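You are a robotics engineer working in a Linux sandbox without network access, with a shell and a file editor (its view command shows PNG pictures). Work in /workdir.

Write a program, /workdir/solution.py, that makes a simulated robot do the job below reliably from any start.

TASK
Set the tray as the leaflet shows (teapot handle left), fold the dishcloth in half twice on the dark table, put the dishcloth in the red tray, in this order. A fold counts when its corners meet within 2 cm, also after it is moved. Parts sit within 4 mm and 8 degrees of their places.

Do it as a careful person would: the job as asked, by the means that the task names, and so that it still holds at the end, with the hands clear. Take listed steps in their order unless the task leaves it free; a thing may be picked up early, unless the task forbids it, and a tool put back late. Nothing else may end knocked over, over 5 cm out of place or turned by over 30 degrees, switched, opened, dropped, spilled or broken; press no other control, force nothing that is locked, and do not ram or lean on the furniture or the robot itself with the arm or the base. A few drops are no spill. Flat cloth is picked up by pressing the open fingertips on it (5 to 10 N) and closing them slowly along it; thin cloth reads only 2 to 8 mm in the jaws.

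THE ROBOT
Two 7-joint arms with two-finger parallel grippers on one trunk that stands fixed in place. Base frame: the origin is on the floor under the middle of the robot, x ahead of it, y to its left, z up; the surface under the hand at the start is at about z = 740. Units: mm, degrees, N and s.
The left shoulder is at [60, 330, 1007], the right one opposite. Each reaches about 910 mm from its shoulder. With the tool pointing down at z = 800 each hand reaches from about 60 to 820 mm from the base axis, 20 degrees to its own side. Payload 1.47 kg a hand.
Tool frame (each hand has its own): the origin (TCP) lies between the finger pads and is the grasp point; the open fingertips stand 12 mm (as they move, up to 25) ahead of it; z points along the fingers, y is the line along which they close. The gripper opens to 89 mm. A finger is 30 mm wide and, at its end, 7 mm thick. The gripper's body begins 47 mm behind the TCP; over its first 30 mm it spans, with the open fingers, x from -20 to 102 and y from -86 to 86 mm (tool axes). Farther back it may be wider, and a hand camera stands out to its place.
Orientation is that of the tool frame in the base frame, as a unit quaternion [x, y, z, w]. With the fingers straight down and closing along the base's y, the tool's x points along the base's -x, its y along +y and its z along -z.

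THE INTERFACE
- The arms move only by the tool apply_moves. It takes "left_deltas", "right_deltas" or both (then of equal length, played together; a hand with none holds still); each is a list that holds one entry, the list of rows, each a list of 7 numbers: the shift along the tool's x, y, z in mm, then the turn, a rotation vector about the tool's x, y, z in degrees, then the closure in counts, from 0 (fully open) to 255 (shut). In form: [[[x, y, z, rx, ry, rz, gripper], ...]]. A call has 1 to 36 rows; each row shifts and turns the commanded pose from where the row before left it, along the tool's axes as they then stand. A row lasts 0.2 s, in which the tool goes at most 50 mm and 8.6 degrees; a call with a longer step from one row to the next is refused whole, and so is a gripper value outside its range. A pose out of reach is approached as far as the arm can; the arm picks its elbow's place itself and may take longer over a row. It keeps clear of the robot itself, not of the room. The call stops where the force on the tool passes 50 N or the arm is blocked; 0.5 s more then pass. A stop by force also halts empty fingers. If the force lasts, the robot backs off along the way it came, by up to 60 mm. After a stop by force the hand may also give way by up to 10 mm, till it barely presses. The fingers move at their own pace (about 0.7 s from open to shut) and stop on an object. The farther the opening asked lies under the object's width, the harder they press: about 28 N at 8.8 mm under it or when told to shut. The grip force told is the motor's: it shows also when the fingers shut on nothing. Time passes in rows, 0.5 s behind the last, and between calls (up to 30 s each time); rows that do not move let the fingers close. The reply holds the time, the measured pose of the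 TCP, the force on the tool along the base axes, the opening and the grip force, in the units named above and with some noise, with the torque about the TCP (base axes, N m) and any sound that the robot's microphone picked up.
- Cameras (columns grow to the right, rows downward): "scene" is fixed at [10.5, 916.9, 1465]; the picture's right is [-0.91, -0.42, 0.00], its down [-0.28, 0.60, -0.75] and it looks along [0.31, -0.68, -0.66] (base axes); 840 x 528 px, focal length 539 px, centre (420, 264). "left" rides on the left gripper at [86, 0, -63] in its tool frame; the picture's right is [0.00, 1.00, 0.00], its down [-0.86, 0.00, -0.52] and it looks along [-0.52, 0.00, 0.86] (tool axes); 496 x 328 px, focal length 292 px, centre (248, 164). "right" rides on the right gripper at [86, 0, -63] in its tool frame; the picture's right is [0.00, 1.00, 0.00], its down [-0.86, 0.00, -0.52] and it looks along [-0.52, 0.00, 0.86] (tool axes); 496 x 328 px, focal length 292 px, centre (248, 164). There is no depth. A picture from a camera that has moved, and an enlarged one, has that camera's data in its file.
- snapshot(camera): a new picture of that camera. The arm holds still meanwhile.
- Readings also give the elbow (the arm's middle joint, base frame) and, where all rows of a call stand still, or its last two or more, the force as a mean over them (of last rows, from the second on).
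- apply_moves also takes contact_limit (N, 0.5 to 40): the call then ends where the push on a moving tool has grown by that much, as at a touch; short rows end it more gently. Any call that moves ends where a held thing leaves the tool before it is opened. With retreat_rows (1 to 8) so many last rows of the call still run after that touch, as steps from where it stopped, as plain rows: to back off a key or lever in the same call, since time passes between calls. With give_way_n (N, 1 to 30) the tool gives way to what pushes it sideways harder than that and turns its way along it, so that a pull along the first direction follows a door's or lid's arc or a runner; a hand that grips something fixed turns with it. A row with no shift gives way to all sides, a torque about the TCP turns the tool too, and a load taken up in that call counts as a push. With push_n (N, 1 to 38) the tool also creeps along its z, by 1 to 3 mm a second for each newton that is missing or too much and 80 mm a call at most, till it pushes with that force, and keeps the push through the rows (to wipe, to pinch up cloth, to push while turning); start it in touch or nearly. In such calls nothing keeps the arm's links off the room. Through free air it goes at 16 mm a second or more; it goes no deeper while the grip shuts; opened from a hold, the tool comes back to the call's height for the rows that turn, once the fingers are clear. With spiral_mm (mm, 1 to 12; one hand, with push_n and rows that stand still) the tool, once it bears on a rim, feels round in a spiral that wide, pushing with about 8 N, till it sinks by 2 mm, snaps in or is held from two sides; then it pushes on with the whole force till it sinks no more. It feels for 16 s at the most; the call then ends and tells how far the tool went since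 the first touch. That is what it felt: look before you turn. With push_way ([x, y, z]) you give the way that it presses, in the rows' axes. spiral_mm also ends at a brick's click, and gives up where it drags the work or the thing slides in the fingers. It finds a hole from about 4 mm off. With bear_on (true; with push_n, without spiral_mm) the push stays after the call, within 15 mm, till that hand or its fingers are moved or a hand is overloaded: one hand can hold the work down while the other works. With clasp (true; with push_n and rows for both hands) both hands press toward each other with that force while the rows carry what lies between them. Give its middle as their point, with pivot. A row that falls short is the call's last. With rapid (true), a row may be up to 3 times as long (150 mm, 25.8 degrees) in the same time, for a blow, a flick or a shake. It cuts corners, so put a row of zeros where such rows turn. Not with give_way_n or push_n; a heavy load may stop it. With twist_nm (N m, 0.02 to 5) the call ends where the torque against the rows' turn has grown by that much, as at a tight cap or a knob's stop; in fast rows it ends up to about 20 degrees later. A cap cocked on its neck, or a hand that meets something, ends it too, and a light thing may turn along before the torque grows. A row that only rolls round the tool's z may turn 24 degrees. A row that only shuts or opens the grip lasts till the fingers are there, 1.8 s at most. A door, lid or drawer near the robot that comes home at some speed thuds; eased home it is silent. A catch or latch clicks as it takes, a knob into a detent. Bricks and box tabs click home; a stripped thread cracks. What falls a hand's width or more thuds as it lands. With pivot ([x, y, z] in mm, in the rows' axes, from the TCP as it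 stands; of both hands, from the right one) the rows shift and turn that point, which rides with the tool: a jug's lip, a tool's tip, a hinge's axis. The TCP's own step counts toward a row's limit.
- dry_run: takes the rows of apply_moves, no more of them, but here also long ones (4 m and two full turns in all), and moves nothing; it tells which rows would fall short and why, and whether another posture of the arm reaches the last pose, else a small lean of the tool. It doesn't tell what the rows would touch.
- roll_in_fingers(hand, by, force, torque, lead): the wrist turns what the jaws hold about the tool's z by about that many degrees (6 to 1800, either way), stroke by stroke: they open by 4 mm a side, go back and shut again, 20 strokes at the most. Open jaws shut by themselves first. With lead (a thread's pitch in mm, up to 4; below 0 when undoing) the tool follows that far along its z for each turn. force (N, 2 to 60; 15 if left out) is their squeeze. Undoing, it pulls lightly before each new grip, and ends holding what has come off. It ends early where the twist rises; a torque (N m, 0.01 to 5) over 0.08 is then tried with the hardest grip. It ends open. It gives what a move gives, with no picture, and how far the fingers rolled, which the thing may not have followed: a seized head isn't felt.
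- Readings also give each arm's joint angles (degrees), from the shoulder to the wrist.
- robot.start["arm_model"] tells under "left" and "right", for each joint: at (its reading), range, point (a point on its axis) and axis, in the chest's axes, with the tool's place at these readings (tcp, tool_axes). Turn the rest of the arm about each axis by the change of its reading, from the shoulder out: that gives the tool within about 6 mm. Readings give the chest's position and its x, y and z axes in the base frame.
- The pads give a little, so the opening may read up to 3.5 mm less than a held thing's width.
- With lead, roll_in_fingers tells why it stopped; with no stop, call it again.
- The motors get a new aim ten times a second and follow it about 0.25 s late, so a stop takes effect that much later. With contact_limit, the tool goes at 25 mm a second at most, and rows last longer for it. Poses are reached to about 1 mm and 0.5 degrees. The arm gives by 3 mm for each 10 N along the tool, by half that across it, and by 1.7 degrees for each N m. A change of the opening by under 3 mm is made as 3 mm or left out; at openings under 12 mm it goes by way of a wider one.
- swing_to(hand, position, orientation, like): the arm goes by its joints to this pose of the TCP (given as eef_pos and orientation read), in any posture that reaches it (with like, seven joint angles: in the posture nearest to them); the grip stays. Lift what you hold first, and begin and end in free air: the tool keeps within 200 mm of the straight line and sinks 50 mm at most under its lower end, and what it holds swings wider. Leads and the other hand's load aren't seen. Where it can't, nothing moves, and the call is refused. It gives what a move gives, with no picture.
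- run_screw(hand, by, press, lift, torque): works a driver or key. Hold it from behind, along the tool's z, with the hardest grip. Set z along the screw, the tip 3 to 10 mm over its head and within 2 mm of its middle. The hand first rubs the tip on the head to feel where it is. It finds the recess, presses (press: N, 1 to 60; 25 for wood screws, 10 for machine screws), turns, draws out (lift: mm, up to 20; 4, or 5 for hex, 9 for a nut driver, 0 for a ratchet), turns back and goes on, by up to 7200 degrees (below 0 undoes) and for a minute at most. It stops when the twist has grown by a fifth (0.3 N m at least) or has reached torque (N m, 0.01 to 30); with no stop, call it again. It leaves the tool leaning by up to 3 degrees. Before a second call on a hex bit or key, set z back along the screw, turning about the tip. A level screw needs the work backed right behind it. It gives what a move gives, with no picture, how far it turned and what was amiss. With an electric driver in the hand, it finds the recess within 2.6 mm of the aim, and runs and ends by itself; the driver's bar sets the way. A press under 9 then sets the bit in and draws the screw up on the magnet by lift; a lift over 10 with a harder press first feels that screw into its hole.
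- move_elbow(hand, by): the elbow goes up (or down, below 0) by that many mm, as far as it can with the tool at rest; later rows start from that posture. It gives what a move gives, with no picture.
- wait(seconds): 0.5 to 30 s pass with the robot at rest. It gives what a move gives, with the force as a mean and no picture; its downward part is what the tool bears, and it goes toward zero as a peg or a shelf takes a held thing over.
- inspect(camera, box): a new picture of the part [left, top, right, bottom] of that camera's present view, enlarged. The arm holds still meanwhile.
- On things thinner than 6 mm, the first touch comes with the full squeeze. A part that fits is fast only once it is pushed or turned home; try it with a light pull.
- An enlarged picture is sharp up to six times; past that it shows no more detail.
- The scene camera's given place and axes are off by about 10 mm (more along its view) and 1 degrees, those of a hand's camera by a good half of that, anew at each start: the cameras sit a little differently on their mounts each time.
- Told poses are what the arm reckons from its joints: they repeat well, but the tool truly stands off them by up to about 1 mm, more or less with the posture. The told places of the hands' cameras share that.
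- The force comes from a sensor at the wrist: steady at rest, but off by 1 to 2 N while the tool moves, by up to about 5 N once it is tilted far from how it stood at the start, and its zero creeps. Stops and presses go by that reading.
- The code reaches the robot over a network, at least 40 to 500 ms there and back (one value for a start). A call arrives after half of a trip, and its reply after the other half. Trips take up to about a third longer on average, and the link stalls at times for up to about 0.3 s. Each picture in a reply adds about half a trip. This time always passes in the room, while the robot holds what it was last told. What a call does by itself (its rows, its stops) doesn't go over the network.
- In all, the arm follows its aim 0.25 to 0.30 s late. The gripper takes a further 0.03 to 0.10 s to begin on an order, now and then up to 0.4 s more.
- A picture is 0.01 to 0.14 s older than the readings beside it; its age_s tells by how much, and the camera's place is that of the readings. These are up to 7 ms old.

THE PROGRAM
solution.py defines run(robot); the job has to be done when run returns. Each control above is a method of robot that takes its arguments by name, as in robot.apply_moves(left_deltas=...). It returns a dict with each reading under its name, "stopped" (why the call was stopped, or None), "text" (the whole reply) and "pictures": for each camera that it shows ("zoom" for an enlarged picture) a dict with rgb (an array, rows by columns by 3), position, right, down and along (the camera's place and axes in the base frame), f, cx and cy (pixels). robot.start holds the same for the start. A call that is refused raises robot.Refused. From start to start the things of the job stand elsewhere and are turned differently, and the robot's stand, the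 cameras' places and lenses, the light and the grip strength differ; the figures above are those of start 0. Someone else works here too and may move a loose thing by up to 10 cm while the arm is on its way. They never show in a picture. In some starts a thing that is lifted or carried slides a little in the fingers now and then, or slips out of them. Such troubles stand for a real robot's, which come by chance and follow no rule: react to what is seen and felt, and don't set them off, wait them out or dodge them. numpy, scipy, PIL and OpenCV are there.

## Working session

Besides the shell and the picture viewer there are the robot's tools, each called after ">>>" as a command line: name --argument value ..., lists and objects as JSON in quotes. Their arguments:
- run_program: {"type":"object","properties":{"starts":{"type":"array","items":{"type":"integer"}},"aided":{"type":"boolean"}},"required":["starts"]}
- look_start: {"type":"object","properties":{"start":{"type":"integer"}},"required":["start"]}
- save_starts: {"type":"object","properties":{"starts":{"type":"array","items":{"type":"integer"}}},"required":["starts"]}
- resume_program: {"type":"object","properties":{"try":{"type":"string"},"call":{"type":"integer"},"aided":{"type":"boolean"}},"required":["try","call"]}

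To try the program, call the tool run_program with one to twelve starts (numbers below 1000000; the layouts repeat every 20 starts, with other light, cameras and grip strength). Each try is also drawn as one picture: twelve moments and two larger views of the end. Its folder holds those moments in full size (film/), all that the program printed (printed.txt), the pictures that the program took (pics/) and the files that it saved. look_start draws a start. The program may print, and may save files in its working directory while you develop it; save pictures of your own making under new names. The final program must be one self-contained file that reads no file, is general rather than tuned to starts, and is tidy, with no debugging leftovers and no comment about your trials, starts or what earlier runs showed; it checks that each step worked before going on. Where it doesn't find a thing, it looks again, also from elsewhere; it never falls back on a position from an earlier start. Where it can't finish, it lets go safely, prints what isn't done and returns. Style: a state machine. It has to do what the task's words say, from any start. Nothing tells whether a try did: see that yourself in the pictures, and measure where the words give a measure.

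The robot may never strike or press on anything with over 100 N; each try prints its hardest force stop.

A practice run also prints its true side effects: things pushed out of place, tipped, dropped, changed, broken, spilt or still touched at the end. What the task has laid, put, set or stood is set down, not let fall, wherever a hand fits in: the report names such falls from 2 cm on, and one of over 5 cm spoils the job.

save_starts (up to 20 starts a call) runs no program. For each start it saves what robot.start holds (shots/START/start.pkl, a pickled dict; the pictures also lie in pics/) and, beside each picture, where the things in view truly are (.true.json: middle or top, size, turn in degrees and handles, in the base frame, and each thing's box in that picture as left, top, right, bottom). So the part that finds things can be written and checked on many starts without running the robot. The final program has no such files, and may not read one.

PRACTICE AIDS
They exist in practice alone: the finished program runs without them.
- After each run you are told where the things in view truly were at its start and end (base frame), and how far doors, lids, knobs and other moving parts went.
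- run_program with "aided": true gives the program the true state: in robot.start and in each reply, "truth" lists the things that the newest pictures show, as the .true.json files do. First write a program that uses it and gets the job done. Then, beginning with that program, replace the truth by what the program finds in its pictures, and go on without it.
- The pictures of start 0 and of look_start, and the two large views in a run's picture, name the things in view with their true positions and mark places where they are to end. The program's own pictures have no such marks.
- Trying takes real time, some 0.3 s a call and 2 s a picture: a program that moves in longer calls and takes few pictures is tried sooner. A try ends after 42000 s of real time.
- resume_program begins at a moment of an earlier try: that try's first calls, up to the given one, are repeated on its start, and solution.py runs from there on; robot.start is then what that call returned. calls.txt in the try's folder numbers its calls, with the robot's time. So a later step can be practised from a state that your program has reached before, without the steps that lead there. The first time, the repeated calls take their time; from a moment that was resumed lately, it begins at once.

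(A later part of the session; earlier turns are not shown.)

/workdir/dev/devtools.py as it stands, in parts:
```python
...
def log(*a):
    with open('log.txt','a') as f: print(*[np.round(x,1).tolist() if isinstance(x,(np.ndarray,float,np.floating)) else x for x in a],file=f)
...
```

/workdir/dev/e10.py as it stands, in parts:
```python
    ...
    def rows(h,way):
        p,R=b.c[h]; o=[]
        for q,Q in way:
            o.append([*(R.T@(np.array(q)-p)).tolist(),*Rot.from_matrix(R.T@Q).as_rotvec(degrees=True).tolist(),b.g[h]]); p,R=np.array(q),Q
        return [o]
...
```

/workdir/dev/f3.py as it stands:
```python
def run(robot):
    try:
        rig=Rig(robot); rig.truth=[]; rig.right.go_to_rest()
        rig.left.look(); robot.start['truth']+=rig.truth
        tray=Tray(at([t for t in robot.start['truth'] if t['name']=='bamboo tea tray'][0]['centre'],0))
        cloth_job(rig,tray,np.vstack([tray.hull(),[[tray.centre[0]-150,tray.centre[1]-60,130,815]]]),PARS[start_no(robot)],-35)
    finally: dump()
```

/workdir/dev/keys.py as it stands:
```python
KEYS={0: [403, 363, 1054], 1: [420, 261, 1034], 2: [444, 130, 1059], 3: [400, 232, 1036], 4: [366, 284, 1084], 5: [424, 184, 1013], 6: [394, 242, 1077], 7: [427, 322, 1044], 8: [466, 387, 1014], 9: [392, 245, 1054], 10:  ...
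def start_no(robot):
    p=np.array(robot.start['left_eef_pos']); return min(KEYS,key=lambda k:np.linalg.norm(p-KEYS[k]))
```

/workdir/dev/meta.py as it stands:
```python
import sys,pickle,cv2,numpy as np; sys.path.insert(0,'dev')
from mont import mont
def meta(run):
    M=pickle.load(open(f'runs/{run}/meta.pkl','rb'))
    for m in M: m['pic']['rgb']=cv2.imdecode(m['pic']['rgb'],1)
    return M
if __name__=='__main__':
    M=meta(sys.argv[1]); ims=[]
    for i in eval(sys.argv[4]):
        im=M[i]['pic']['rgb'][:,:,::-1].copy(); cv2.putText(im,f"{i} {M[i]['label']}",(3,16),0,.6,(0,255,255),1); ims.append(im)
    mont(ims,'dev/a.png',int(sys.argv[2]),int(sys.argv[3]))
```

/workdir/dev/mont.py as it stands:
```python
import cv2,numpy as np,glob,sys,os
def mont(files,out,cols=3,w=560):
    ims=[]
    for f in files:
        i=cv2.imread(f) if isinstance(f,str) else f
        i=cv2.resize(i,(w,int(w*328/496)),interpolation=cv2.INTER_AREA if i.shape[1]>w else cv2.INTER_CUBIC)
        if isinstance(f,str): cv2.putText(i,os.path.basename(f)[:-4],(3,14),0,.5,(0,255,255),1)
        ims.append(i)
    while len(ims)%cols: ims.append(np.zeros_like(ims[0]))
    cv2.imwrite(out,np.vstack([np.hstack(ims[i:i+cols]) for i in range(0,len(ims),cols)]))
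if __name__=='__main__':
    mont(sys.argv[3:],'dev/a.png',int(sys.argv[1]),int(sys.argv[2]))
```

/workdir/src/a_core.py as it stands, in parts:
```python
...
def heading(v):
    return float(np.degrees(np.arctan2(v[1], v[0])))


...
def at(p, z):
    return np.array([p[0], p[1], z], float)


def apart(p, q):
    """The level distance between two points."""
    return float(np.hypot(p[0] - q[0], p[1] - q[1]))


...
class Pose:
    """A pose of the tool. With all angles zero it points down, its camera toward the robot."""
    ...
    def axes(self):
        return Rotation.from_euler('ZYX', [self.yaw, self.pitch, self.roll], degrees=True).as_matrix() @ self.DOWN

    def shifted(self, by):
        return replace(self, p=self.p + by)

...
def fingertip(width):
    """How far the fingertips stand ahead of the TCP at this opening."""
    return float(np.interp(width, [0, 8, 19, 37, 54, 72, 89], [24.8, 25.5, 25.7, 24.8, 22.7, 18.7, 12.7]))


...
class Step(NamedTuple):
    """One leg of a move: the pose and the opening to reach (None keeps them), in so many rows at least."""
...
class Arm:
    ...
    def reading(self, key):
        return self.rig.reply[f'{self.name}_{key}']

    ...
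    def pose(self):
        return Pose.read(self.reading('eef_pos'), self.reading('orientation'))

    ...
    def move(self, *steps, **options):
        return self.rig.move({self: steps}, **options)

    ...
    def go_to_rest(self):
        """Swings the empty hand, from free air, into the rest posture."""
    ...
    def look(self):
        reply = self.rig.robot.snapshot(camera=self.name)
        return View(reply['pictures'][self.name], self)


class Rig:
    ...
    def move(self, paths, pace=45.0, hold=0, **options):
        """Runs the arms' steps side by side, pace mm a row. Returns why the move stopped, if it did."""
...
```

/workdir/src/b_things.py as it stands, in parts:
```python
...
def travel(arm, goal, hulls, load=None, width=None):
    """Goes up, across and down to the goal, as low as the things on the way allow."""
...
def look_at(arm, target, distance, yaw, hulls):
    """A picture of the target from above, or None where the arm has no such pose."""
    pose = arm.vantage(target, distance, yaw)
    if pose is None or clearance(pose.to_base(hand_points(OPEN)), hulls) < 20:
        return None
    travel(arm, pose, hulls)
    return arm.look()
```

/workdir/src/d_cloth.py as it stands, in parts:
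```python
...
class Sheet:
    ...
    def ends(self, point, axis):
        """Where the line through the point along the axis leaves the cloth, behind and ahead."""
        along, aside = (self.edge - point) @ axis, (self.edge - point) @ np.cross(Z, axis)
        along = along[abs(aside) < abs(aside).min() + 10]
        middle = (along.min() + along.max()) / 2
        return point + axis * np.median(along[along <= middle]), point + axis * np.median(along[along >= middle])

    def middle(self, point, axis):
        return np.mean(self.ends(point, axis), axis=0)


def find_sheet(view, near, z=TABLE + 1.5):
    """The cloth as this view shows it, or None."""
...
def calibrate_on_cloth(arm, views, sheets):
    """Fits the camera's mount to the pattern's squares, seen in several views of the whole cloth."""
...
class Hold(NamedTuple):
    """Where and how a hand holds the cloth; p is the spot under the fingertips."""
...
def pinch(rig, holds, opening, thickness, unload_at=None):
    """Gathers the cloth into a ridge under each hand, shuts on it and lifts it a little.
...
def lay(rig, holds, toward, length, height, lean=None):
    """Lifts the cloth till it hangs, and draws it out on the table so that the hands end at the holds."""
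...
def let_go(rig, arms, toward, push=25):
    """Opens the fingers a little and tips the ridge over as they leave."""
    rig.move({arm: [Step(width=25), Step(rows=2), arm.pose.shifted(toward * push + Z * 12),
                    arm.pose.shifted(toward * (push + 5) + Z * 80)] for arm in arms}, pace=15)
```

```bash
cd /workdir; cat > dev/f5.py <<'E'
def tz(a): return float(a.pose.p[2]+a.pose.axes[2,2]*fingertip(a.width)-15*abs(a.pose.axes[2,0])-740)
def pincha(rig,holds,opening,thickness,F=7,anchor=0*Y,up=None):
    def each(steps): return {arm: steps(arm, hold) for arm, hold in holds.items()}
    stop = (rig.move(each(lambda a, h: [Step(h.pose(85, opening), opening), h.pose(40, opening)]), hold=2)
            or rig.move(each(lambda a, h: [h.pose(thickness + 3, opening)]), pace=8, hold=1))
    rig.move(each(lambda a, h: [Step(rows=4)]), push_n=F, bear_on=True)
    z1={a:tz(a) for a in holds}
    widths = list(np.linspace(opening, 14, int((opening - 14) / 6) + 2)[1:])+[0]
    rig.move(each(lambda a, h: [Step(a.pose.shifted(a.pose.axes[:, 2] * (fingertip(opening) - fingertip(max(w,4)))+anchor*(opening-max(w,4))/2), w) for w in widths]), hold=2, push_n=F, bear_on=True)
    log(' pinch z',[round(z,1) for z in z1.values()],[round(tz(a),1) for a in holds],'w',[a.width for a in holds])
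    return z1
def cloth_job(rig,tray,hulls,par,yoff=0):
    robot=rig.robot; L,R=rig.left,rig.right; o=[1,0,2,3]
    def corners():
        rig.reply=robot.wait(seconds=.5)
        t=[t for t in rig.reply['truth'] if t['name']=='dishcloth'] or [t for t in rig.truth if t['name']=='dishcloth']
        return np.array(t[0]['own_corners'])[o],t[0]
    def state(tag):
        c,t=corners(); log(tag,'e1',(c[:2]-c[2:]).astype(int)[:,:2].tolist(),'e2',(c[[0,2]]-c[[1,3]]).astype(int)[:,:2].tolist(),'max',int(np.linalg.norm(c[:,None]-c,axis=2).max()),'h',int(t['top_z']-740)); return c
    W2,tail,F,hs,W3,out3=par; log('PAR',par)
    red=tray.centre+[-85,-625,0]
    L.go_to_rest()
    near=at([450,tray.centre[1]-350],740)
    s=find_sheet(look_at(R,near,500,120,hulls),near); near=s.centre
    views=[look_at(R,near+d,dist,yaw,hulls) for yaw,dist,d in ((270,440,0*X),(180,480,X*20),(90,440,X*60))]
    sheets=[find_sheet(v,near) for v in views]
    log('cal',[(len(s.squares),bool(s.whole),s.size.round().tolist()) for s in sheets],calibrate_on_cloth(R,views,sheets)*10,R.mount)
    sheets=[find_sheet(v,near) for v in views]; s=sheets[-1]
    a,b=s.ends(s.centre,s.y); P={R:s.middle(a+s.y*22,s.x),L:s.middle(b-s.y*22,s.x)}
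    yaw=heading(P[L]-P[R]); holds={h:Hold(P[h],yaw) for h in P}; half=apart(P[L],P[R])/2
    for h in (R,L): travel(h,holds[h].pose(110,46),hulls,width=46)
    pinch(rig,holds,46,1); log(' w',R.width,L.width)
    xf=min(red[0]-85,335); yc=tray.centre[1]-225-132
    lay(rig,{R:Hold(np.array([xf,yc-half,0]),90),L:Hold(np.array([xf,yc+half,0]),90)},-X,s.size[0]/2-27,10)
    let_go(rig,[R,L],-X); c=state('fold1')
    travel(L,Pose(np.array([xf+30,yc+300,960]),30),hulls)
    near=at([xf+70,yc],740); s=find_sheet(look_at(R,near,340,180,hulls),near,743); log(' sheet',s.size,s.turn,bool(s.whole))
    a,b=s.ends(s.centre,s.x); E={L:s.ends(a+s.x*25,s.y),R:s.ends(b-s.x*23,s.y)}; u=s.y; m=tail+W2
    yaws={R:(s.turn+180,0),L:(s.turn,-12)}
    holds={h:Hold(E[h][0]+u*(tail+W2/2),*yaws[h]) for h in (L,R)}
    travel(R,holds[R].pose(110,W2),hulls,width=W2); travel(L,holds[L].pose(110,W2,Y*150),hulls,width=W2)
    z0=pincha(rig,holds,W2,4,F,u)
    A={h:Hold(E[h][0]+u*m,*yaws[h]) for h in holds}; B={h:Hold(E[h][1]-u*(m+4),*yaws[h]) for h in holds}
    rig.move({h:[A[h].pose(20,0,u*12)] for h in holds},pace=10,hold=1); L.look('lifted2'); R.look('lifted2'); state('lifted'); log(' w',L.width,R.width)
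    rig.move({h:[A[h].pose(48,0,u*45),B[h].pose(48,0,-u*35),B[h].pose(25,0,-u*8),B[h].pose(11)] for h in holds},pace=12,hold=2); L.look('down'); R.look('down'); state('down'); log(' w',L.width,R.width)
    wo=m+12; H={h:z0[h]+hs for h in holds}
    rig.move({h:[Step(B[h].pose(11,w,u*(w-4)/2),w) for w in np.linspace(4,wo,6)[1:]]+[B[h].pose(H[h],wo,u*(wo-4)/2)] for h in holds},hold=2); R.look('open')
    rig.move({h:[Step(B[h].pose(H[h],w,u*(wo-2-w/2)),w) for w in np.linspace(wo,14,9)[1:]] for h in holds},hold=2); R.look('swept'); log(' z',tz(L),tz(R),L.reading('force'),R.reading('force'))
    rig.move({h:[h.pose.shifted(Z*15),h.pose.shifted(Z*80)] for h in holds},pace=15); c=state('fold2')
    L.move(L.pose.shifted(Y*200+Z*100)); L.go_to_rest()
    near=at([xf+65,yc+70],740); s=find_sheet(look_at(R,near,330,180,hulls),near,746); log(' sheet',s.size,s.turn,bool(s.whole))
    a,b=s.ends(s.centre,s.y); hold=Hold(a+s.y*(W3/2-out3),s.turn+180)
    travel(R,hold.pose(110,W3),hulls,width=W3)
    pincha(rig,{R:hold},W3,7,7,s.y); R.move(R.pose.shifted(Z*25),pace=10,hold=1); w=R.width; R.look('lifted3'); state('lifted')
    T=lambda y,z:Hold(red+Y*y,180).pose(z)
    R.move(T(170,60),T(95,65),T(35,55),T(-42,20),pace=18,hold=1); log(' w',w,R.width)
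    let_go(rig,[R],-Y,12); state('tray')
    s=find_sheet(look_at(R,at(red-X*15,745),330,180,hulls),red,752); log(' sheet',s and (s.size,s.turn,(s.centre-red)[:2].round(),bool(s.whole)))
E
cat > dev/pars.py <<'E'
PARS={10:(50,9,7,5,50,12),15:(40,9,7,5,44,12),12:(50,9,9,8,56,12),8:(44,0,7,5,50,12),0:(50,-6,7,5,50,12),9:(36,7,9,8,60,12)}
E
cat > dev/mk.sh <<'E'
cd /workdir; cat src/a_core.py src/b_things.py src/d_cloth.py dev/devtools.py dev/keys.py dev/${1:-f5}.py dev/pars.py dev/f3.py > solution.py; python3 -c "import solution"
E
cat > dev/sum.sh <<'E'
r=$1; shift; for s in $@; do echo -n "$s: "; grep -vE "^cal|sheet" runs/${r}_start$s/log.txt | cut -c1-120 | sed 's/\[\[/[/g; s/\]\]/]/g; s/, /,/g; s/\],\[/|/g; s/ pinch//' | tr '\n' ';'; echo; done
E
sh dev/mk.sh
```

```text
(no output)
```

>>> run_program --starts '[10,15,12,8,0,9]' --aided true

```text
start 10: the program crashed; ended at 108 s after 49 calls; force stops 0; side effects: tasting towel is still touched; picture: runs/024_start10/film.png
truly, at the start (base frame, mm): clay teapot middle [274.0, 381.0, 772.0], turned -10.0 degrees; tea strainer middle [231.0, 251.0, 758.0], turned 99.0 degrees; teapot lid middle [244.0, 170.0, 756.0], turned 87.0 degrees; green tea caddy middle [549.0, 506.0, 775.0], turned -78.0 degrees; caddy lid middle [341.0, 224.0, 750.0], turned 95.0 degrees; tasting cup middle [314.0, 514.0, 765.0], turned -79.0 degrees; tasting cup middle [650.0, 605.0, 765.0], turned -61.0 degrees; tasting cup middle [459.0, 543.0, 765.0], turned 46.0 degrees; tasting cup middle [344.0, 623.0, 765.0], turned 60.0 degrees; dishcloth middle [428.0, -33.0, 741.0], its own corners [[243.0, 98.0, 741.0], [261.0, -175.0, 741.0], [604.0, -158.0, 741.0], [586.0, 115.0, 742.0]], 100% lying open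; dark table top [530.0, 100.0, 740.0], turned -90.0 degrees; towel basket top [400.0, -300.0, 745.0], turned -90.0 degrees; bamboo tea tray middle [485.0, 325.0, 748.0], turned -90.0 degrees; tea tray leaflet middle [721.0, 326.0, 873.0], turned -96.0 degrees; red tray middle [400.0, -300.0, 755.0], turned -90.0 degrees
truly, at the end (base frame, mm): clay teapot middle [274.0, 381.0, 772.0], turned -10.0 degrees; tea strainer middle [231.0, 251.0, 758.0], turned 99.0 degrees; teapot lid middle [244.0, 170.0, 756.0], turned 87.0 degrees; green tea caddy middle [549.0, 506.0, 775.0], turned -78.0 degrees; caddy lid middle [341.0, 224.0, 750.0], turned 94.0 degrees; tasting cup middle [314.0, 514.0, 765.0], turned -79.0 degrees; tasting cup middle [650.0, 605.0, 765.0], turned -61.0 degrees; tasting cup middle [344.0, 623.0, 765.0], turned 60.0 degrees; dishcloth middle [424.0, 418.0, 882.0], its own corners [[435.0, 413.0, 752.0], [387.0, 444.0, 854.0], [370.0, 433.0, 887.0], [414.0, 447.0, 752.0]], 13% lying open; bamboo tea tray middle [485.0, 325.0, 748.0], turned -90.0 degrees; tea tray leaflet middle [721.0, 326.0, 873.0], turned -96.0 degrees; red tray middle [400.0, -300.0, 755.0], turned -90.0 degrees
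Traceback (most recent call last):
  File "solution.py", line 701, in run
    cloth_job(rig,tray,np.vstack([tray.hull(),[[tray.centre[0]-150,tray.centre[1]-60,130,815]]]),PARS[start_no(robot)],-35)
    ~~~~~~~~~^^^^^^^^^^^^^^^^^^^^^^^^^^^^^^^^^^^^^^^^^^^^^^^^^^^^^^^^^^^^^^^^^^^^^^^^^^^^^^^^^^^^^^^^^^^^^^^^^^^^^^^^^^^^^^
  File "solution.py", line 687, in cloth_job
    near=at([xf+65,yc+70],740); s=find_sheet(look_at(R,near,330,180,hulls),near,746); log(' sheet',s.size,s.turn,bool(s.whole))
                                                                                                   ^^^^^^
AttributeError: 'NoneType' object has no attribute 'size'

start 15: the program ran to its end; ended at 123 s after 62 calls; force stops 0; side effects: none; picture: runs/024_start15/film.png
truly, at the start (base frame, mm): clay teapot middle [361.0, 380.0, 772.0], turned 1.0 degrees; tea strainer middle [326.0, 255.0, 758.0], turned 90.0 degrees; teapot lid middle [287.0, 166.0, 756.0], turned 92.0 degrees; green tea caddy middle [311.0, 520.0, 775.0], turned 139.0 degrees; caddy lid middle [401.0, 169.0, 750.0], turned 104.0 degrees; tasting cup middle [461.0, 614.0, 765.0], turned -47.0 degrees; tasting cup middle [621.0, 515.0, 765.0], turned 72.0 degrees; tasting cup middle [395.0, 517.0, 765.0], turned 165.0 degrees; tasting cup middle [562.0, 624.0, 765.0], turned 100.0 degrees; dishcloth middle [487.0, -35.0, 741.0], its own corners [[323.0, 120.0, 741.0], [302.0, -152.0, 741.0], [644.0, -184.0, 741.0], [664.0, 89.0, 742.0]], 100% lying open; dark table top [580.0, 100.0, 740.0], turned -90.0 degrees; towel basket top [450.0, -300.0, 745.0], turned -90.0 degrees; bamboo tea tray middle [535.0, 325.0, 748.0], turned -90.0 degrees; red tray middle [450.0, -300.0,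 755.0], turned -90.0 degrees; tea tray leaflet middle [782.0, 252.0, 873.0], turned -87.0 degrees
truly, at the end (base frame, mm): clay teapot middle [361.0, 380.0, 772.0], turned 1.0 degrees; tea strainer middle [326.0, 255.0, 758.0], turned 90.0 degrees; teapot lid middle [287.0, 166.0, 756.0], turned 92.0 degrees; green tea caddy middle [311.0, 520.0, 775.0], turned 139.0 degrees; caddy lid middle [401.0, 169.0, 750.0], turned 104.0 degrees; tasting cup middle [461.0, 614.0, 765.0], turned -47.0 degrees; tasting cup middle [621.0, 515.0, 765.0], turned 72.0 degrees; tasting cup middle [395.0, 517.0, 765.0], turned 165.0 degrees; tasting cup middle [562.0, 624.0, 765.0], turned 100.0 degrees; dishcloth middle [450.0, -206.0, 760.0], its own corners [[519.0, -102.0, 741.0], [517.0, -355.0, 747.0], [535.0, -136.0, 751.0], [519.0, -106.0, 743.0]], 38% lying open; dark table top [580.0, 100.0, 740.0], turned -90.0 degrees; towel basket top [450.0, -300.0, 745.0], turned -90.0 degrees; red tray middle [450.0, -300.0, 755.0], turned -90.0 degrees; bamboo tea tray middle [535.0, 325.0, 748.0], turned -90.0 degrees; tea tray leaflet middle [782.0, 252.0, 873.0], turned -87.0 degrees

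start 12: the program ran to its end; ended at 130 s after 62 calls; force stops 0; side effects: none; picture: runs/024_start12/film.png
truly, at the start (base frame, mm): clay teapot middle [309.0, 373.0, 772.0], turned -1.0 degrees; tea strainer middle [246.0, 188.0, 758.0], turned 69.0 degrees; teapot lid middle [267.0, 101.0, 756.0], turned 89.0 degrees; green tea caddy middle [342.0, 191.0, 775.0], turned 100.0 degrees; caddy lid middle [350.0, 109.0, 750.0], turned 85.0 degrees; tasting cup middle [265.0, 505.0, 765.0], turned 41.0 degrees; tasting cup middle [435.0, 468.0, 765.0], turned 103.0 degrees; tasting cup middle [454.0, 573.0, 765.0], turned -117.0 degrees; tasting cup middle [639.0, 484.0, 765.0], turned 52.0 degrees; dishcloth middle [370.0, -80.0, 741.0], its own corners [[199.0, 68.0, 741.0], [191.0, -205.0, 741.0], [533.0, -221.0, 741.0], [541.0, 53.0, 742.0]], 100% lying open; dark table top [530.0, 50.0, 740.0], turned -90.0 degrees; towel basket top [400.0, -350.0, 745.0], turned -90.0 degrees; bamboo tea tray middle [485.0, 275.0, 748.0], turned -90.0 degrees; tea tray leaflet middle [752.0, 202.0, 873.0], turned -87.0 degrees
truly, at the end (base frame, mm): clay teapot middle [309.0, 373.0, 772.0], turned -1.0 degrees; tea strainer middle [246.0, 188.0, 758.0], turned 69.0 degrees; teapot lid middle [267.0, 101.0, 756.0], turned 89.0 degrees; green tea caddy middle [342.0, 191.0, 775.0], turned 100.0 degrees; caddy lid middle [350.0, 119.0, 750.0], turned 88.0 degrees; tasting cup middle [265.0, 505.0, 765.0], turned 41.0 degrees; tasting cup middle [435.0, 468.0, 765.0], turned 103.0 degrees; tasting cup middle [454.0, 573.0, 765.0], turned -117.0 degrees; tasting cup middle [639.0, 484.0, 765.0], turned 52.0 degrees; dishcloth middle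 [393.0, -363.0, 754.0], its own corners [[468.0, -296.0, 746.0], [472.0, -376.0, 753.0], [482.0, -376.0, 754.0], [463.0, -300.0, 749.0]], 23% lying open; dark table top [530.0, 50.0, 740.0], turned -90.0 degrees; towel basket top [400.0, -350.0, 745.0], turned -90.0 degrees; red tray middle [400.0, -350.0, 755.0], turned -90.0 degrees; bamboo tea tray middle [485.0, 275.0, 748.0], turned -90.0 degrees; tea tray leaflet middle [752.0, 202.0, 873.0], turned -87.0 degrees

start 8: the program ran to its end; ended at 157 s after 62 calls; force stops 0; side effects: none; picture: runs/024_start8/film.png
truly, at the start (base frame, mm): clay teapot middle [324.0, 327.0, 772.0], turned -3.0 degrees; tea strainer middle [302.0, 192.0, 758.0], turned 75.0 degrees; teapot lid middle [299.0, 106.0, 756.0], turned 96.0 degrees; green tea caddy middle [401.0, 210.0, 775.0], turned 91.0 degrees; caddy lid middle [417.0, 93.0, 750.0], turned -84.0 degrees; tasting cup middle [323.0, 465.0, 765.0], turned 72.0 degrees; tasting cup middle [492.0, 542.0, 765.0], turned -27.0 degrees; tasting cup middle [629.0, 555.0, 765.0], turned 134.0 degrees; tasting cup middle [429.0, 456.0, 765.0], turned -8.0 degrees; dishcloth middle [425.0, -88.0, 741.0], its own corners [[251.0, 57.0, 741.0], [248.0, -217.0, 741.0], [591.0, -227.0, 741.0], [594.0, 47.0, 742.0]], 100% lying open; dark table top [580.0, 50.0, 740.0], turned -90.0 degrees; towel basket top [450.0, -350.0, 745.0], turned -90.0 degrees; bamboo tea tray middle [535.0, 275.0, 748.0], turned -90.0 degrees; tea tray leaflet middle [762.0, 263.0, 873.0], turned -84.0 degrees; red tray middle [450.0, -350.0, 755.0], turned -90.0 degrees
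truly, at the end (base frame, mm): clay teapot middle [324.0, 327.0, 772.0], turned -3.0 degrees; tea strainer middle [302.0, 192.0, 758.0], turned 75.0 degrees; teapot lid middle [299.0, 106.0, 756.0], turned 96.0 degrees; green tea caddy middle [401.0, 210.0, 775.0], turned 91.0 degrees; caddy lid middle [416.0, 96.0, 750.0], turned -85.0 degrees; tasting cup middle [323.0, 465.0, 765.0], turned 72.0 degrees; tasting cup middle [492.0, 542.0, 765.0], turned -27.0 degrees; tasting cup middle [629.0, 555.0, 765.0], turned 134.0 degrees; tasting cup middle [429.0, 456.0, 765.0], turned -8.0 degrees; dishcloth middle [437.0, -359.0, 751.0], its own corners [[502.0, -260.0, 746.0], [445.0, -427.0, 775.0], [498.0, -274.0, 760.0], [500.0, -269.0, 750.0]], 27% lying open; dark table top [580.0, 50.0, 740.0], turned -90.0 degrees; towel basket top [450.0, -350.0, 745.0], turned -90.0 degrees; red tray middle [450.0, -350.0, 755.0], turned -90.0 degrees; bamboo tea tray middle [535.0, 275.0, 748.0], turned -90.0 degrees; tea tray leaflet middle [762.0, 263.0, 873.0], turned -84.0 degrees

start 0: the program ran to its end; ended at 138 s after 62 calls; force stops 0; side effects: none; picture: runs/024_start0/film.png
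truly, at the start (base frame, mm): clay teapot middle [306.0, 307.0, 772.0], turned 4.0 degrees; tea strainer middle [249.0, 138.0, 758.0], turned 90.0 degrees; teapot lid middle [247.0, 55.0, 756.0], turned 78.0 degrees; green tea caddy middle [328.0, 168.0, 775.0], turned 87.0 degrees; caddy lid middle [338.0, 66.0, 750.0], turned 70.0 degrees; tasting cup middle [541.0, 437.0, 765.0], turned 134.0 degrees; tasting cup middle [255.0, 472.0, 765.0], turned -59.0 degrees; tasting cup middle [371.0, 447.0, 765.0], turned 74.0 degrees; tasting cup middle [432.0, 537.0, 765.0], turned -119.0 degrees; dishcloth middle [378.0, -133.0, 741.0], its own corners [[205.0, 13.0, 741.0], [200.0, -261.0, 741.0], [543.0, -273.0, 741.0], [548.0, 1.0, 742.0]], 100% lying open; dark table top [530.0, 0.0, 740.0], turned -90.0 degrees; towel basket top [400.0, -400.0, 745.0], turned -90.0 degrees; bamboo tea tray middle [485.0, 225.0, 748.0], turned -90.0 degrees; tea tray leaflet middle [755.0, 148.0, 873.0], turned -90.0 degrees; red tray middle [400.0, -400.0, 755.0], turned -90.0 degrees
truly, at the end (base frame, mm): clay teapot middle [306.0, 307.0, 772.0], turned 4.0 degrees; tea strainer middle [249.0, 138.0, 758.0], turned 90.0 degrees; teapot lid middle [247.0, 55.0, 756.0], turned 78.0 degrees; green tea caddy middle [328.0, 168.0, 775.0], turned 87.0 degrees; caddy lid middle [338.0, 66.0, 750.0], turned 70.0 degrees; tasting cup middle [541.0, 437.0, 765.0], turned 134.0 degrees; tasting cup middle [255.0, 472.0, 765.0], turned -59.0 degrees; tasting cup middle [371.0, 447.0, 765.0], turned 74.0 degrees; tasting cup middle [432.0, 537.0, 765.0], turned -119.0 degrees; dishcloth middle [401.0, -395.0, 752.0], its own corners [[486.0, -317.0, 746.0], [475.0, -363.0, 765.0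], [484.0, -343.0, 760.0], [486.0, -324.0, 748.0]], 27% lying open; dark table top [530.0, 0.0, 740.0], turned -90.0 degrees; towel basket top [400.0, -400.0, 745.0], turned -90.0 degrees; red tray middle [400.0, -400.0, 755.0], turned -90.0 degrees; bamboo tea tray middle [485.0, 225.0, 748.0], turned -90.0 degrees

start 9: the program ran to its end; ended at 132 s after 62 calls; force stops 0; side effects: none; picture: runs/024_start9/film.png
truly, at the start (base frame, mm): clay teapot middle [340.0, 283.0, 772.0], turned -3.0 degrees; tea strainer middle [321.0, 150.0, 758.0], turned 110.0 degrees; teapot lid middle [314.0, 62.0, 756.0], turned 93.0 degrees; green tea caddy middle [405.0, 152.0, 775.0], turned 87.0 degrees; caddy lid middle [400.0, 66.0, 750.0], turned 94.0 degrees; tasting cup middle [390.0, 400.0, 765.0], turned 94.0 degrees; tasting cup middle [598.0, 442.0, 765.0], turned -101.0 degrees; tasting cup middle [514.0, 423.0, 765.0], turned -13.0 degrees; tasting cup middle [469.0, 545.0, 765.0], turned -31.0 degrees; dishcloth middle [436.0, -135.0, 741.0], its own corners [[254.0, 0.0, 741.0], [266.0, -273.0, 741.0], [609.0, -264.0, 741.0], [597.0, 9.0, 742.0]], 100% lying open; dark table top [580.0, 0.0, 740.0], turned -90.0 degrees; towel basket top [450.0, -400.0, 745.0], turned -90.0 degrees; bamboo tea tray middle [535.0, 225.0, 748.0], turned -90.0 degrees
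truly, at the end (base frame, mm): clay teapot middle [340.0, 283.0, 772.0], turned -3.0 degrees; tea strainer middle [321.0, 150.0, 758.0], turned 110.0 degrees; teapot lid middle [314.0, 62.0, 756.0], turned 93.0 degrees; green tea caddy middle [405.0, 152.0, 775.0], turned 87.0 degrees; caddy lid middle [400.0, 66.0, 750.0], turned 94.0 degrees; tasting cup middle [390.0, 400.0, 765.0], turned 94.0 degrees; tasting cup middle [598.0, 442.0, 765.0], turned -101.0 degrees; tasting cup middle [514.0, 423.0, 765.0], turned -13.0 degrees; tasting cup middle [469.0, 545.0, 765.0], turned -31.0 degrees; dishcloth middle [453.0, -385.0, 752.0], its own corners [[538.0, -307.0, 746.0], [506.0, -349.0, 762.0], [522.0, -313.0, 762.0], [538.0, -309.0, 749.0]], 28% lying open; dark table top [580.0, 0.0, 740.0], turned -90.0 degrees; towel basket top [450.0, -400.0, 745.0], turned -90.0 degrees; red tray middle [450.0, -400.0, 755.0], turned -90.0 degrees; bamboo tea tray middle [535.0, 225.0, 748.0], turned -90.0 degrees
```

```bash
cd /workdir; sh dev/sum.sh 024 10 15 12 8 0 9; cat > dev/pp.py <<'E'
import sys,cv2,numpy as np; sys.path.insert(0,'dev')
from meta import meta
run=sys.argv[1]; rows=[]; sc=float(sys.argv[4]) if len(sys.argv)>4 else .7
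for s in sys.argv[2].split(','):
    M=meta(f'{run}_start{s}'); ims=[]
    for i in eval(sys.argv[3]):
        im=M[i]['pic']['rgb'][:,:,::-1].copy() if i<len(M) else np.zeros((328,496,3),np.uint8)
        if i<len(M): cv2.putText(im,f"s{s} {i} {M[i]['label']} {M[i]['arm'][0]}",(3,20),0,.7,(0,255,255),2)
        ims.append(im)
    rows.append(np.hstack(ims))
cv2.imwrite('dev/a.png',cv2.resize(np.vstack(rows),None,fx=sc,fy=sc,interpolation=cv2.INTER_AREA))
E
python3 dev/pp.py 024 10,15,12,8,0,9 "(7,9,10,11,12)" .7
```

```text
10: PAR (50,9,7,5,50,12); w 2.2 2.2;fold1 e1 [-5,0|2,1] e2 [1,-274|8,-273] max 274 h 18; z [1.6,2.6] [1.6,2.4] w [5.9,5.9];lifted e1 [-3,2|1,1] e2 [1,-223|5,-224] max 225 h 33; w 5.9 5.9;down e1 [-3,0|3,3] e2 [5,-100|11,-97] max 100 h 27; w 5.9 5.9; z 6.2 7.8 [-0.2,-0.2,0.0] [-0.2,-0.3,1.9];fold2 e1 [7,3|3,3] e2 [-15,-60|-19,-60] max 68 h 111;
15: PAR (40,9,7,5,44,12); w 2.5 2.5;fold1 e1 [-6,1|1,2] e2 [0,-274|7,-273] max 275 h 18; z [2.6,1.9] [1.9,2.0] w [0.0,5.1];lifted e1 [-8,-30|0,2] e2 [4,-244|12,-212] max 244 h 32; w 0.0 2.1;down e1 [0,-186|0,3] e2 [14,-237|14,-48] max 237 h 43; w 0.0 2.1; z 7.1 6.5 [0.0,-0.2,0.1] [0.1,0.0,0.2];fold2 e1 [16,-261|0,3] e2 [19,-270|3,-6] max 270 h 35; z [1.4] [1.6] w [4.4];lifted e1 [8,-224|0,3] e2 [11,-234|3,-7] max 239 h 53; w 2.5 2.5;tray e1 [-18,-219|0,4] e2 [-2,-253|16,-30] max 253 h 55;
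12: PAR (50,9,9,8,56,12); w 2.3 2.3;fold1 e1 [-5,0|0,3] e2 [0,-274|5,-271] max 274 h 18; z [0.1,2.0] [0.8,2.1] w [3.6,4.3];lifted e1 [-5,3|0,4] e2 [2,-214|7,-213] max 217 h 34; w 3.2 4.3;down e1 [-8,3|4,6] e2 [9,-87|21,-84] max 91 h 35; w 3.2 4.3; z 8.4 10.3 [-0.1,-0.3,-0.1] [0.0,-0.1,0.4];fold2 e1 [-8,-1|3,7] e2 [13,-76|24,-68] max 78 h 40; z [4.9] [5.2] w [13.1];lifted e1 [-9,1|4,3] e2 [5,-66|18,-64] max 69 h 49; w 13.1 12.8;tray e1 [-10,0|5,4] e2 [4,-80|19,-76] max 81 h 39;
8: PAR (44,0,7,5,50,12); w 2.3 2.3;fold1 e1 [-5,1|2,1] e2 [0,-274|7,-274] max 275 h 18; z [0.2,1.2] [0.5,2.0] w [4.4,4.7];lifted e1 [-22,-49|1,1] e2 [-19,-270|4,-220] max 270 h 33; w 3.9 2.3;down e1 [-102,-107|1,1] e2 [-104,-154|-1,-46] max 185 h 38; w 3.9 2.3; z 5.1 6.0 [-0.2,0.3,0.0] [0.5,-0.1,-0.3];fold2 e1 [-115,-124|1,2] e2 [-119,-133|-3,-7] max 178 h 32; z [2.8] [5.1] w [6.5];lifted e1 [-71,-99|4,0] e2 [-77,-105|-2,-6] max 146 h 69; w 5.7 5.7;tray e1 [-53,-153|2,9] e2 [-57,-167|-2,-5] max 178 h 42;
0: PAR (50,-6,7,5,50,12); w 2.3 3.0;fold1 e1 [-8,-1|4,-1] e2 [-5,-274|7,-274] max 275 h 18; z [0.7,1.8] [1.0,2.1] w [7.2,4.9];lifted e1 [-9,1|4,0] e2 [-10,-221|3,-222] max 222 h 35; w 4.6 4.9;down e1 [-9,0|2,2] e2 [-4,-50|7,-48] max 51 h 36; w 4.6 4.9; z 5.7 6.7 [-0.5,0.2,0.5] [0.0,-0.3,0.2];fold2 e1 [-11,-12|-1,2] e2 [-8,-23|2,-9] max 31 h 32; z [2.0] [3.0] w [13.7];lifted e1 [-9,-18|-2,2] e2 [-6,-36|1,-16] max 41 h 46; w 13.7 13.7;tray e1 [-9,-20|0,7] e2 [-11,-46|-2,-19] max 50 h 38;
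9: PAR (36,7,9,8,60,12); w 2.5 2.5;fold1 e1 [-6,2|0,3] e2 [-10,-274|-4,-273] max 276 h 18; z [1.1,1.5] [1.0,2.2] w [5.6,4.3];lifted e1 [-32,-24|0,3] e2 [-41,-255|-9,-228] max 258 h 31; w 2.5 2.5;down e1 [-35,-31|-2,4] e2 [-37,-85|-4,-50] max 93 h 31; w 2.5 2.5; z 8.6 9.1 [0.1,0.3,0.3] [-0.2,-0.5,-0.1];fold2 e1 [-15,-15|-2,4] e2 [-25,-30|-12,-11] max 43 h 33; z [1.4] [2.7] w [11.5];lifted e1 [-15,-29|-2,4] e2 [-26,-41|-13,-8] max 52 h 52; w 10.8 10.8;tray e1 [-16,-36|0,2] e2 [-32,-42|-16,-4] max 55 h 43;
```

View /workdir/dev/a.png

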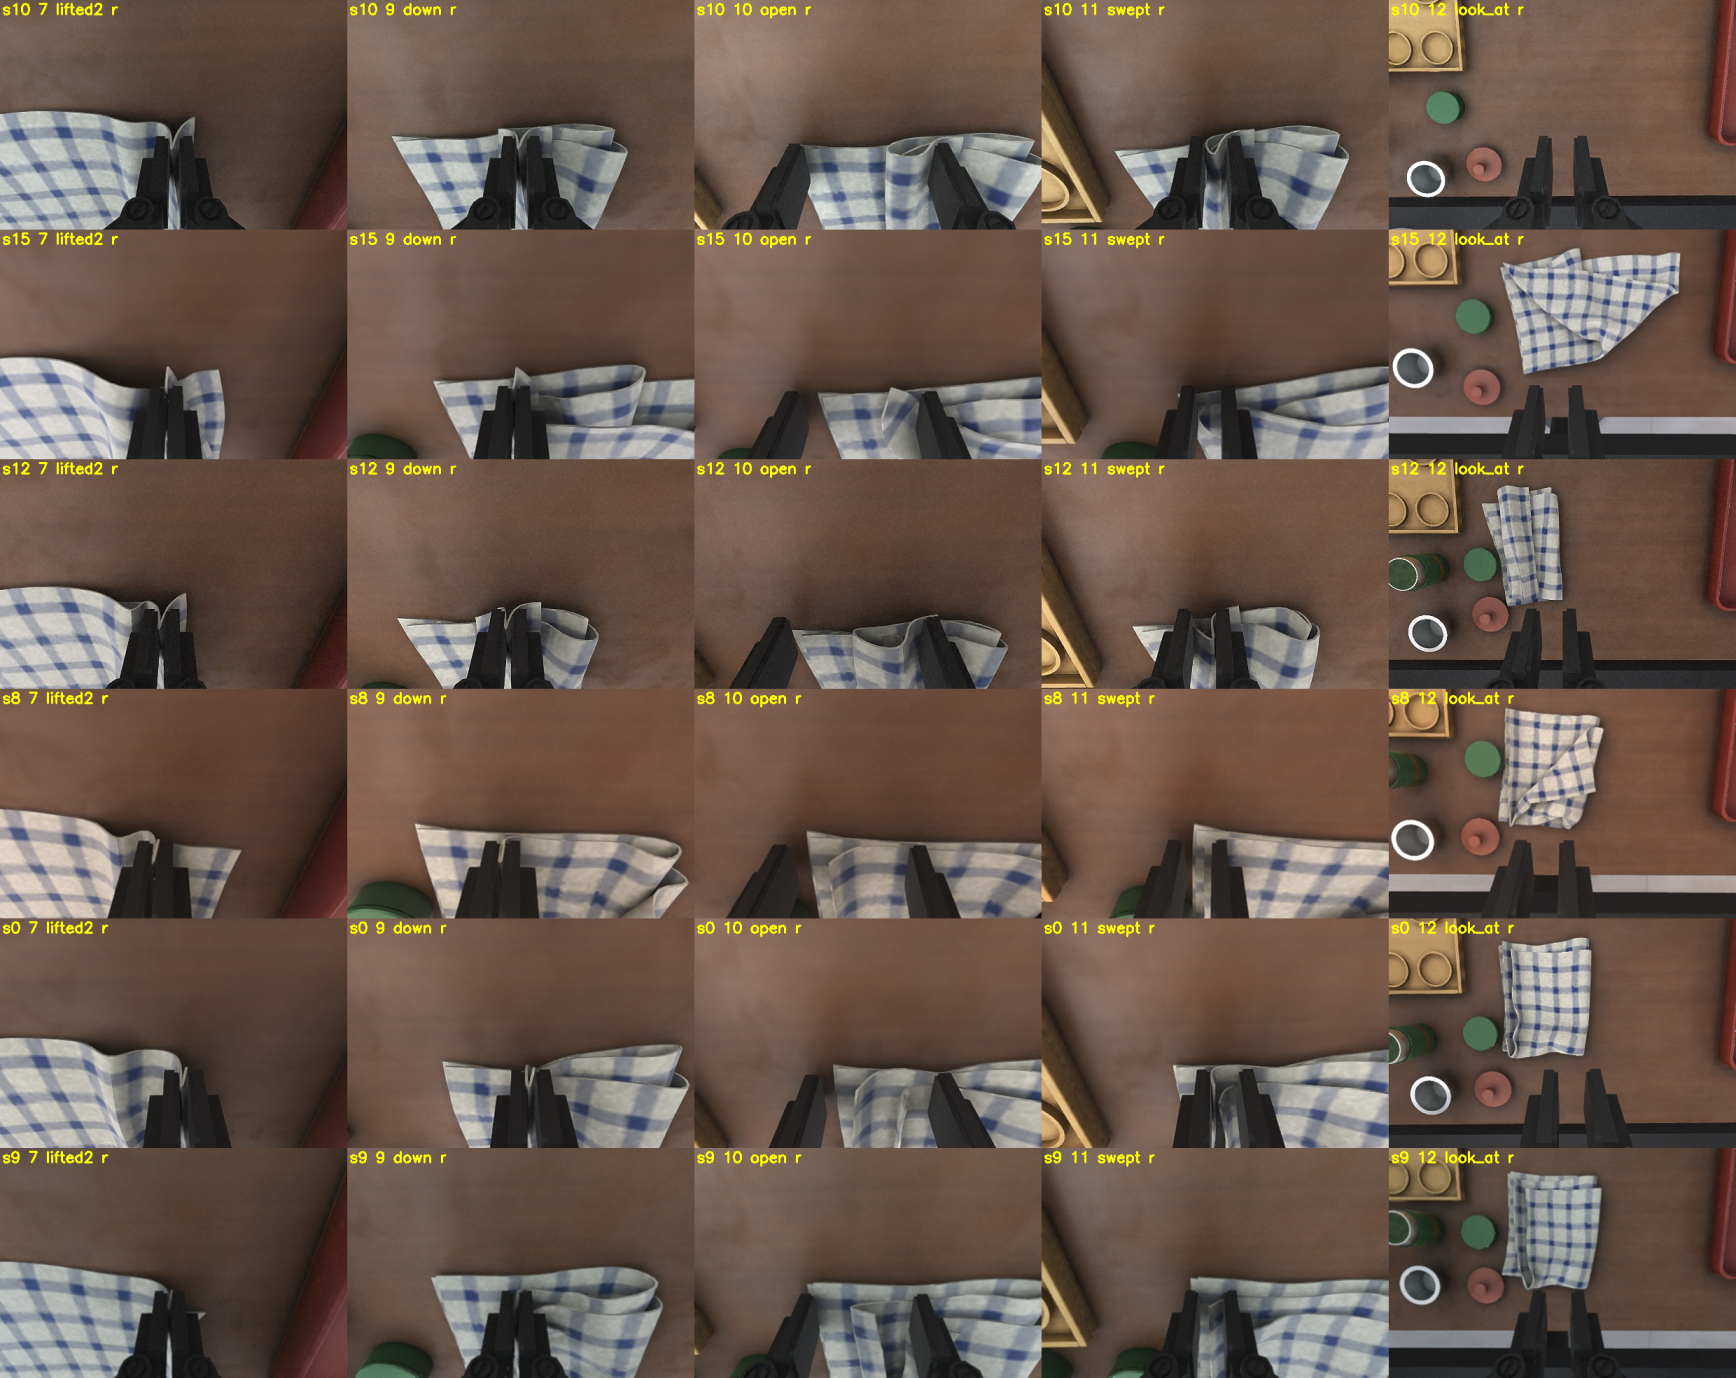

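```bash
cd /workdir; for d in runs/011_* runs/014_* runs/016_* runs/017_*; do echo -n "${d#runs/}: "; grep -vE "^flat|^cal" $d/log.txt | sed 's/NR NL FR FL.*e1/e1/; s/\[\[/[/g; s/\]\]/]/g; s/, /,/g; s/\],\[/|/g' | grep -E "PAR|fold2|lifted" | tail -4 | cut -c1-75 | tr '\n' ';'; echo; done
```

```text
011_start1: PARAM 1 70 1 40 25;lifted e1 [-264,7|-280,7] e2 [7,-273|-9,-273];lifted e1 [-9,9|-30,17] e2 [12,-231|-9,-223];fold2 e1 [-63,-15|-105,62] e2 [31,-94|-11,-17];
011_start10: PARAM 10 85 1 30 20;lifted e1 [-261,-9|-261,-8] e2 [13,-274|13,-273];
011_start11: PARAM 11 60 1 30 20;lifted e1 [-299,6|-296,6] e2 [-2,-274|1,-274];lifted e1 [-11,-10|7,-1] e2 [-26,-220|-8,-211];fold2 e1 [-18,-12|14,-14] e2 [-23,-40|9,-42];
011_start12: PARAM 12 60 0 0 10;lifted e1 [-276,19|-298,21] e2 [-4,-274|-26,-272];lifted e1 [15,6|1,23] e2 [-1,-235|-15,-218];fold2 e1 [-62,-74|48,104] e2 [-50,-204|60,-26];
011_start8: PARAM 8 70 0 30 25;lifted e1 [-263,18|-278,20] e2 [-6,-274|-21,-272];lifted e1 [-13,1|-26,22] e2 [6,-235|-7,-214];fold2 e1 [-44,-82|17,80] e2 [5,-205|66,-43];
011_start9: PARAM 9 50 0 30 20;lifted e1 [-298,-12|-291,-11] e2 [12,-274|19,-273];lifted e1 [-4,-3|7,7] e2 [12,-235|23,-225];fold2 e1 [-72,-95|-12,73] e2 [-22,-183|38,-15];
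014_start10: lifted [419,-28,741] e1 [-289,-18|-282,-17] e2 [18,-273|25,-272] open 0.89 ;lifted [469,-4,742] e1 [-4,3|-2,4] e2 [2,-273|4,-272] open 0.53 top 758.0;fold2 [465,-4,742] e1 [-2,3|-1,5] e2 [4,-274|5,-272] open 0.53 top 758.0;lifted [456,-24,752] e1 [0,4|0,7] e2 [-12,-247|-12,-244] open 0.43 top 797.;
014_start13: lifted [504,-219,741] e1 [-290,5|-283,5] e2 [-3,-274|4,-274] open 0.87 top ;lifted [501,-204,752] e1 [-5,6|-7,3] e2 [13,-263|11,-266] open 0.53 top 765;fold2 [497,-208,747] e1 [-5,4|-7,4] e2 [34,-266|32,-266] open 0.53 top 757.;lifted [481,-227,743] e1 [47,16|-12,29] e2 [42,-271|-17,-258] open 0.48 top;
014_start15: lifted [480,-27,741] e1 [-289,23|-272,23] e2 [-25,-273|-8,-273] open 0.86 t;lifted [486,0,742] e1 [-5,1|6,1] e2 [1,-273|12,-273] open 0.53 top 760.0;fold2 [485,0,742] e1 [-3,2|5,3] e2 [3,-274|11,-273] open 0.52 top 760.0;lifted [465,-18,754] e1 [-16,18|-1,12] e2 [-55,-249|-40,-255] open 0.47 top;
014_start5: lifted [470,-233,741] e1 [-289,2|-283,3] e2 [-1,-274|5,-273] open 0.87 top ;lifted [469,-201,742] e1 [-4,0|6,0] e2 [-4,-273|6,-273] open 0.53 top 760.0;fold2 [469,-201,742] e1 [-4,0|6,0] e2 [-4,-273|6,-273] open 0.53 top 760.0;lifted [467,-205,751] e1 [-4,1|6,0] e2 [-12,-245|-2,-246] open 0.46 top 788;
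014_start7: lifted [525,-81,741] e1 [-290,16|-283,17] e2 [-14,-274|-7,-273] open 0.88 t;lifted [528,-51,742] e1 [-5,5|-5,5] e2 [7,-273|7,-273] open 0.53 top 757.0;fold2 [527,-51,742] e1 [-4,6|-5,5] e2 [7,-273|6,-274] open 0.55 top 757.0;lifted [512,-64,744] e1 [17,7|-13,28] e2 [1,-260|-29,-239] open 0.44 top 79;
014_start9: lifted [429,-130,741] e1 [-289,-11|-281,-11] e2 [12,-273|20,-273] open 0.88;lifted [470,-104,742] e1 [-3,3|-1,5] e2 [2,-274|4,-272] open 0.53 top 758.0;fold2 [470,-104,742] e1 [-3,3|-1,5] e2 [2,-274|4,-272] open 0.53 top 758.0;lifted [435,-119,741] e1 [21,8|-3,13] e2 [16,-273|-8,-268] open 0.46 top 79;
016_start10: lifted [419,-29,741] e1 [-288,-19|-283,-19] e2 [20,-273|25,-273] open 0.89 ;lifted [465,-26,742] e1 [-9,-8|1,15] e2 [2,-248|12,-225] open 0.46 top 790.;fold2 [424,17,741] e1 [-148,-126|-33,40] e2 [-115,-176|0,-10] open 0.33 top;lifted [415,2,742] e1 [-133,-141|-32,29] e2 [-90,-180|11,-10] open 0.28 top;
016_start18: lifted [462,-228,741] e1 [-289,16|-283,16] e2 [-13,-273|-7,-273] open 0.88 ;lifted [467,-225,741] e1 [-8,-5|0,9] e2 [-4,-234|4,-220] open 0.43 top 793.;fold2 [423,-169,741] e1 [-88,-65|-94,32] e2 [-16,-107|-22,-10] open 0.32 to;lifted [419,-184,741] e1 [-85,-46|-112,59] e2 [1,-110|-26,-5] open 0.29 top;
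016_start2: lifted [484,-243,741] e1 [-287,3|-283,4] e2 [0,-274|4,-273] open 0.87 top 7;lifted [471,-224,741] e1 [-8,1|-11,9] e2 [0,-230|-3,-222] open 0.43 top 787;fold2 [402,-179,741] e1 [-169,-113|-148,49] e2 [-36,-170|-15,-8] open 0.36 ;lifted [389,-191,741] e1 [-157,-102|-171,58] e2 [-1,-165|-15,-5] open 0.32 ;
016_start7: lifted [525,-81,741] e1 [-289,15|-283,16] e2 [-14,-274|-8,-273] open 0.87 t;lifted [523,-77,741] e1 [-7,-2|6,4] e2 [-1,-229|12,-223] open 0.43 top 794.;fold2 [544,-27,742] e1 [2,2|0,17] e2 [5,-38|3,-23] open 0.27 top 776.0;lifted [531,-41,752] e1 [-1,11|7,15] e2 [11,-11|19,-7] open 0.2 top 811.0;
016_start9: lifted [429,-130,741] e1 [-289,-11|-282,-10] e2 [11,-274|18,-273] open 0.88;lifted [466,-126,741] e1 [-7,-3|-11,12] e2 [5,-237|1,-222] open 0.44 top 79;fold2 [420,-69,741] e1 [-155,-72|-87,35] e2 [-69,-113|-1,-6] open 0.34 top ;lifted [420,-69,741] e1 [-155,-72|-87,35] e2 [-69,-113|-1,-6] open 0.34 top;
017_start10: lifted e1 [-8,-15|1,18] e2 [-4,-222|5,-189] open 0.4 top 804.0;fold2 e1 [-4,0|-2,9] e2 [-6,-24|-4,-15] open 0.27 top 772.0;lifted e1 [-15,28|9,17] e2 [-3,-4|21,-15] open 0.24 top 796.0;
017_start11: lifted e1 [-4,-16|6,16] e2 [3,-217|13,-185] open 0.38 top 808.0;fold2 e1 [-25,6|5,14] e2 [-18,-20|12,-12] open 0.29 top 764.0;lifted e1 [-25,9|13,13] e2 [-19,-18|19,-14] open 0.21 top 806.0;
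017_start16: lifted e1 [-5,0|3,7] e2 [5,-193|13,-186] open 0.38 top 804.0;fold2 e1 [-2,12|-7,14] e2 [5,-14|0,-12] open 0.27 top 769.0;lifted e1 [-3,12|2,19] e2 [8,-12|13,-5] open 0.23 top 803.0;
017_start18: lifted e1 [-7,-8|-5,22] e2 [4,-255|6,-225] open 0.45 top 791.0;fold2 e1 [-42,-48|-115,60] e2 [76,-115|3,-7] open 0.31 top 778.0;lifted e1 [-48,-37|-90,86] e2 [43,-120|1,3] open 0.28 top 805.0;
017_start2: lifted e1 [-9,-9|7,13] e2 [26,-218|42,-196] open 0.4 top 793.0;fold2 e1 [-10,11|11,7] e2 [15,-10|36,-14] open 0.29 top 766.0;lifted e1 [-7,6|16,12] e2 [16,-10|39,-4] open 0.24 top 811.0;
017_start7: lifted e1 [-10,-13|1,15] e2 [2,-250|13,-222] open 0.44 top 791.0;fold2 e1 [-65,-46|-52,44] e2 [-10,-104|3,-14] open 0.3 top 778.0;lifted e1 [-65,-44|-54,39] e2 [5,-100|16,-17] open 0.26 top 809.0;
017_start8: lifted e1 [-5,2|0,13] e2 [-10,-213|-5,-202] open 0.4 top 799.0;fold2 e1 [-5,14|2,12] e2 [-16,-3|-9,-5] open 0.27 top 767.0;lifted e1 [-4,13|5,10] e2 [-14,-1|-5,-4] open 0.2 top 809.0;
017_start9: lifted e1 [-16,-15|0,13] e2 [3,-211|19,-183] open 0.39 top 803.0;fold2 e1 [-39,39|-10,12] e2 [-9,-3|20,-30] open 0.28 top 772.0;lifted e1 [-40,33|-10,19] e2 [-9,-4|21,-18] open 0.24 top 808.0;
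```

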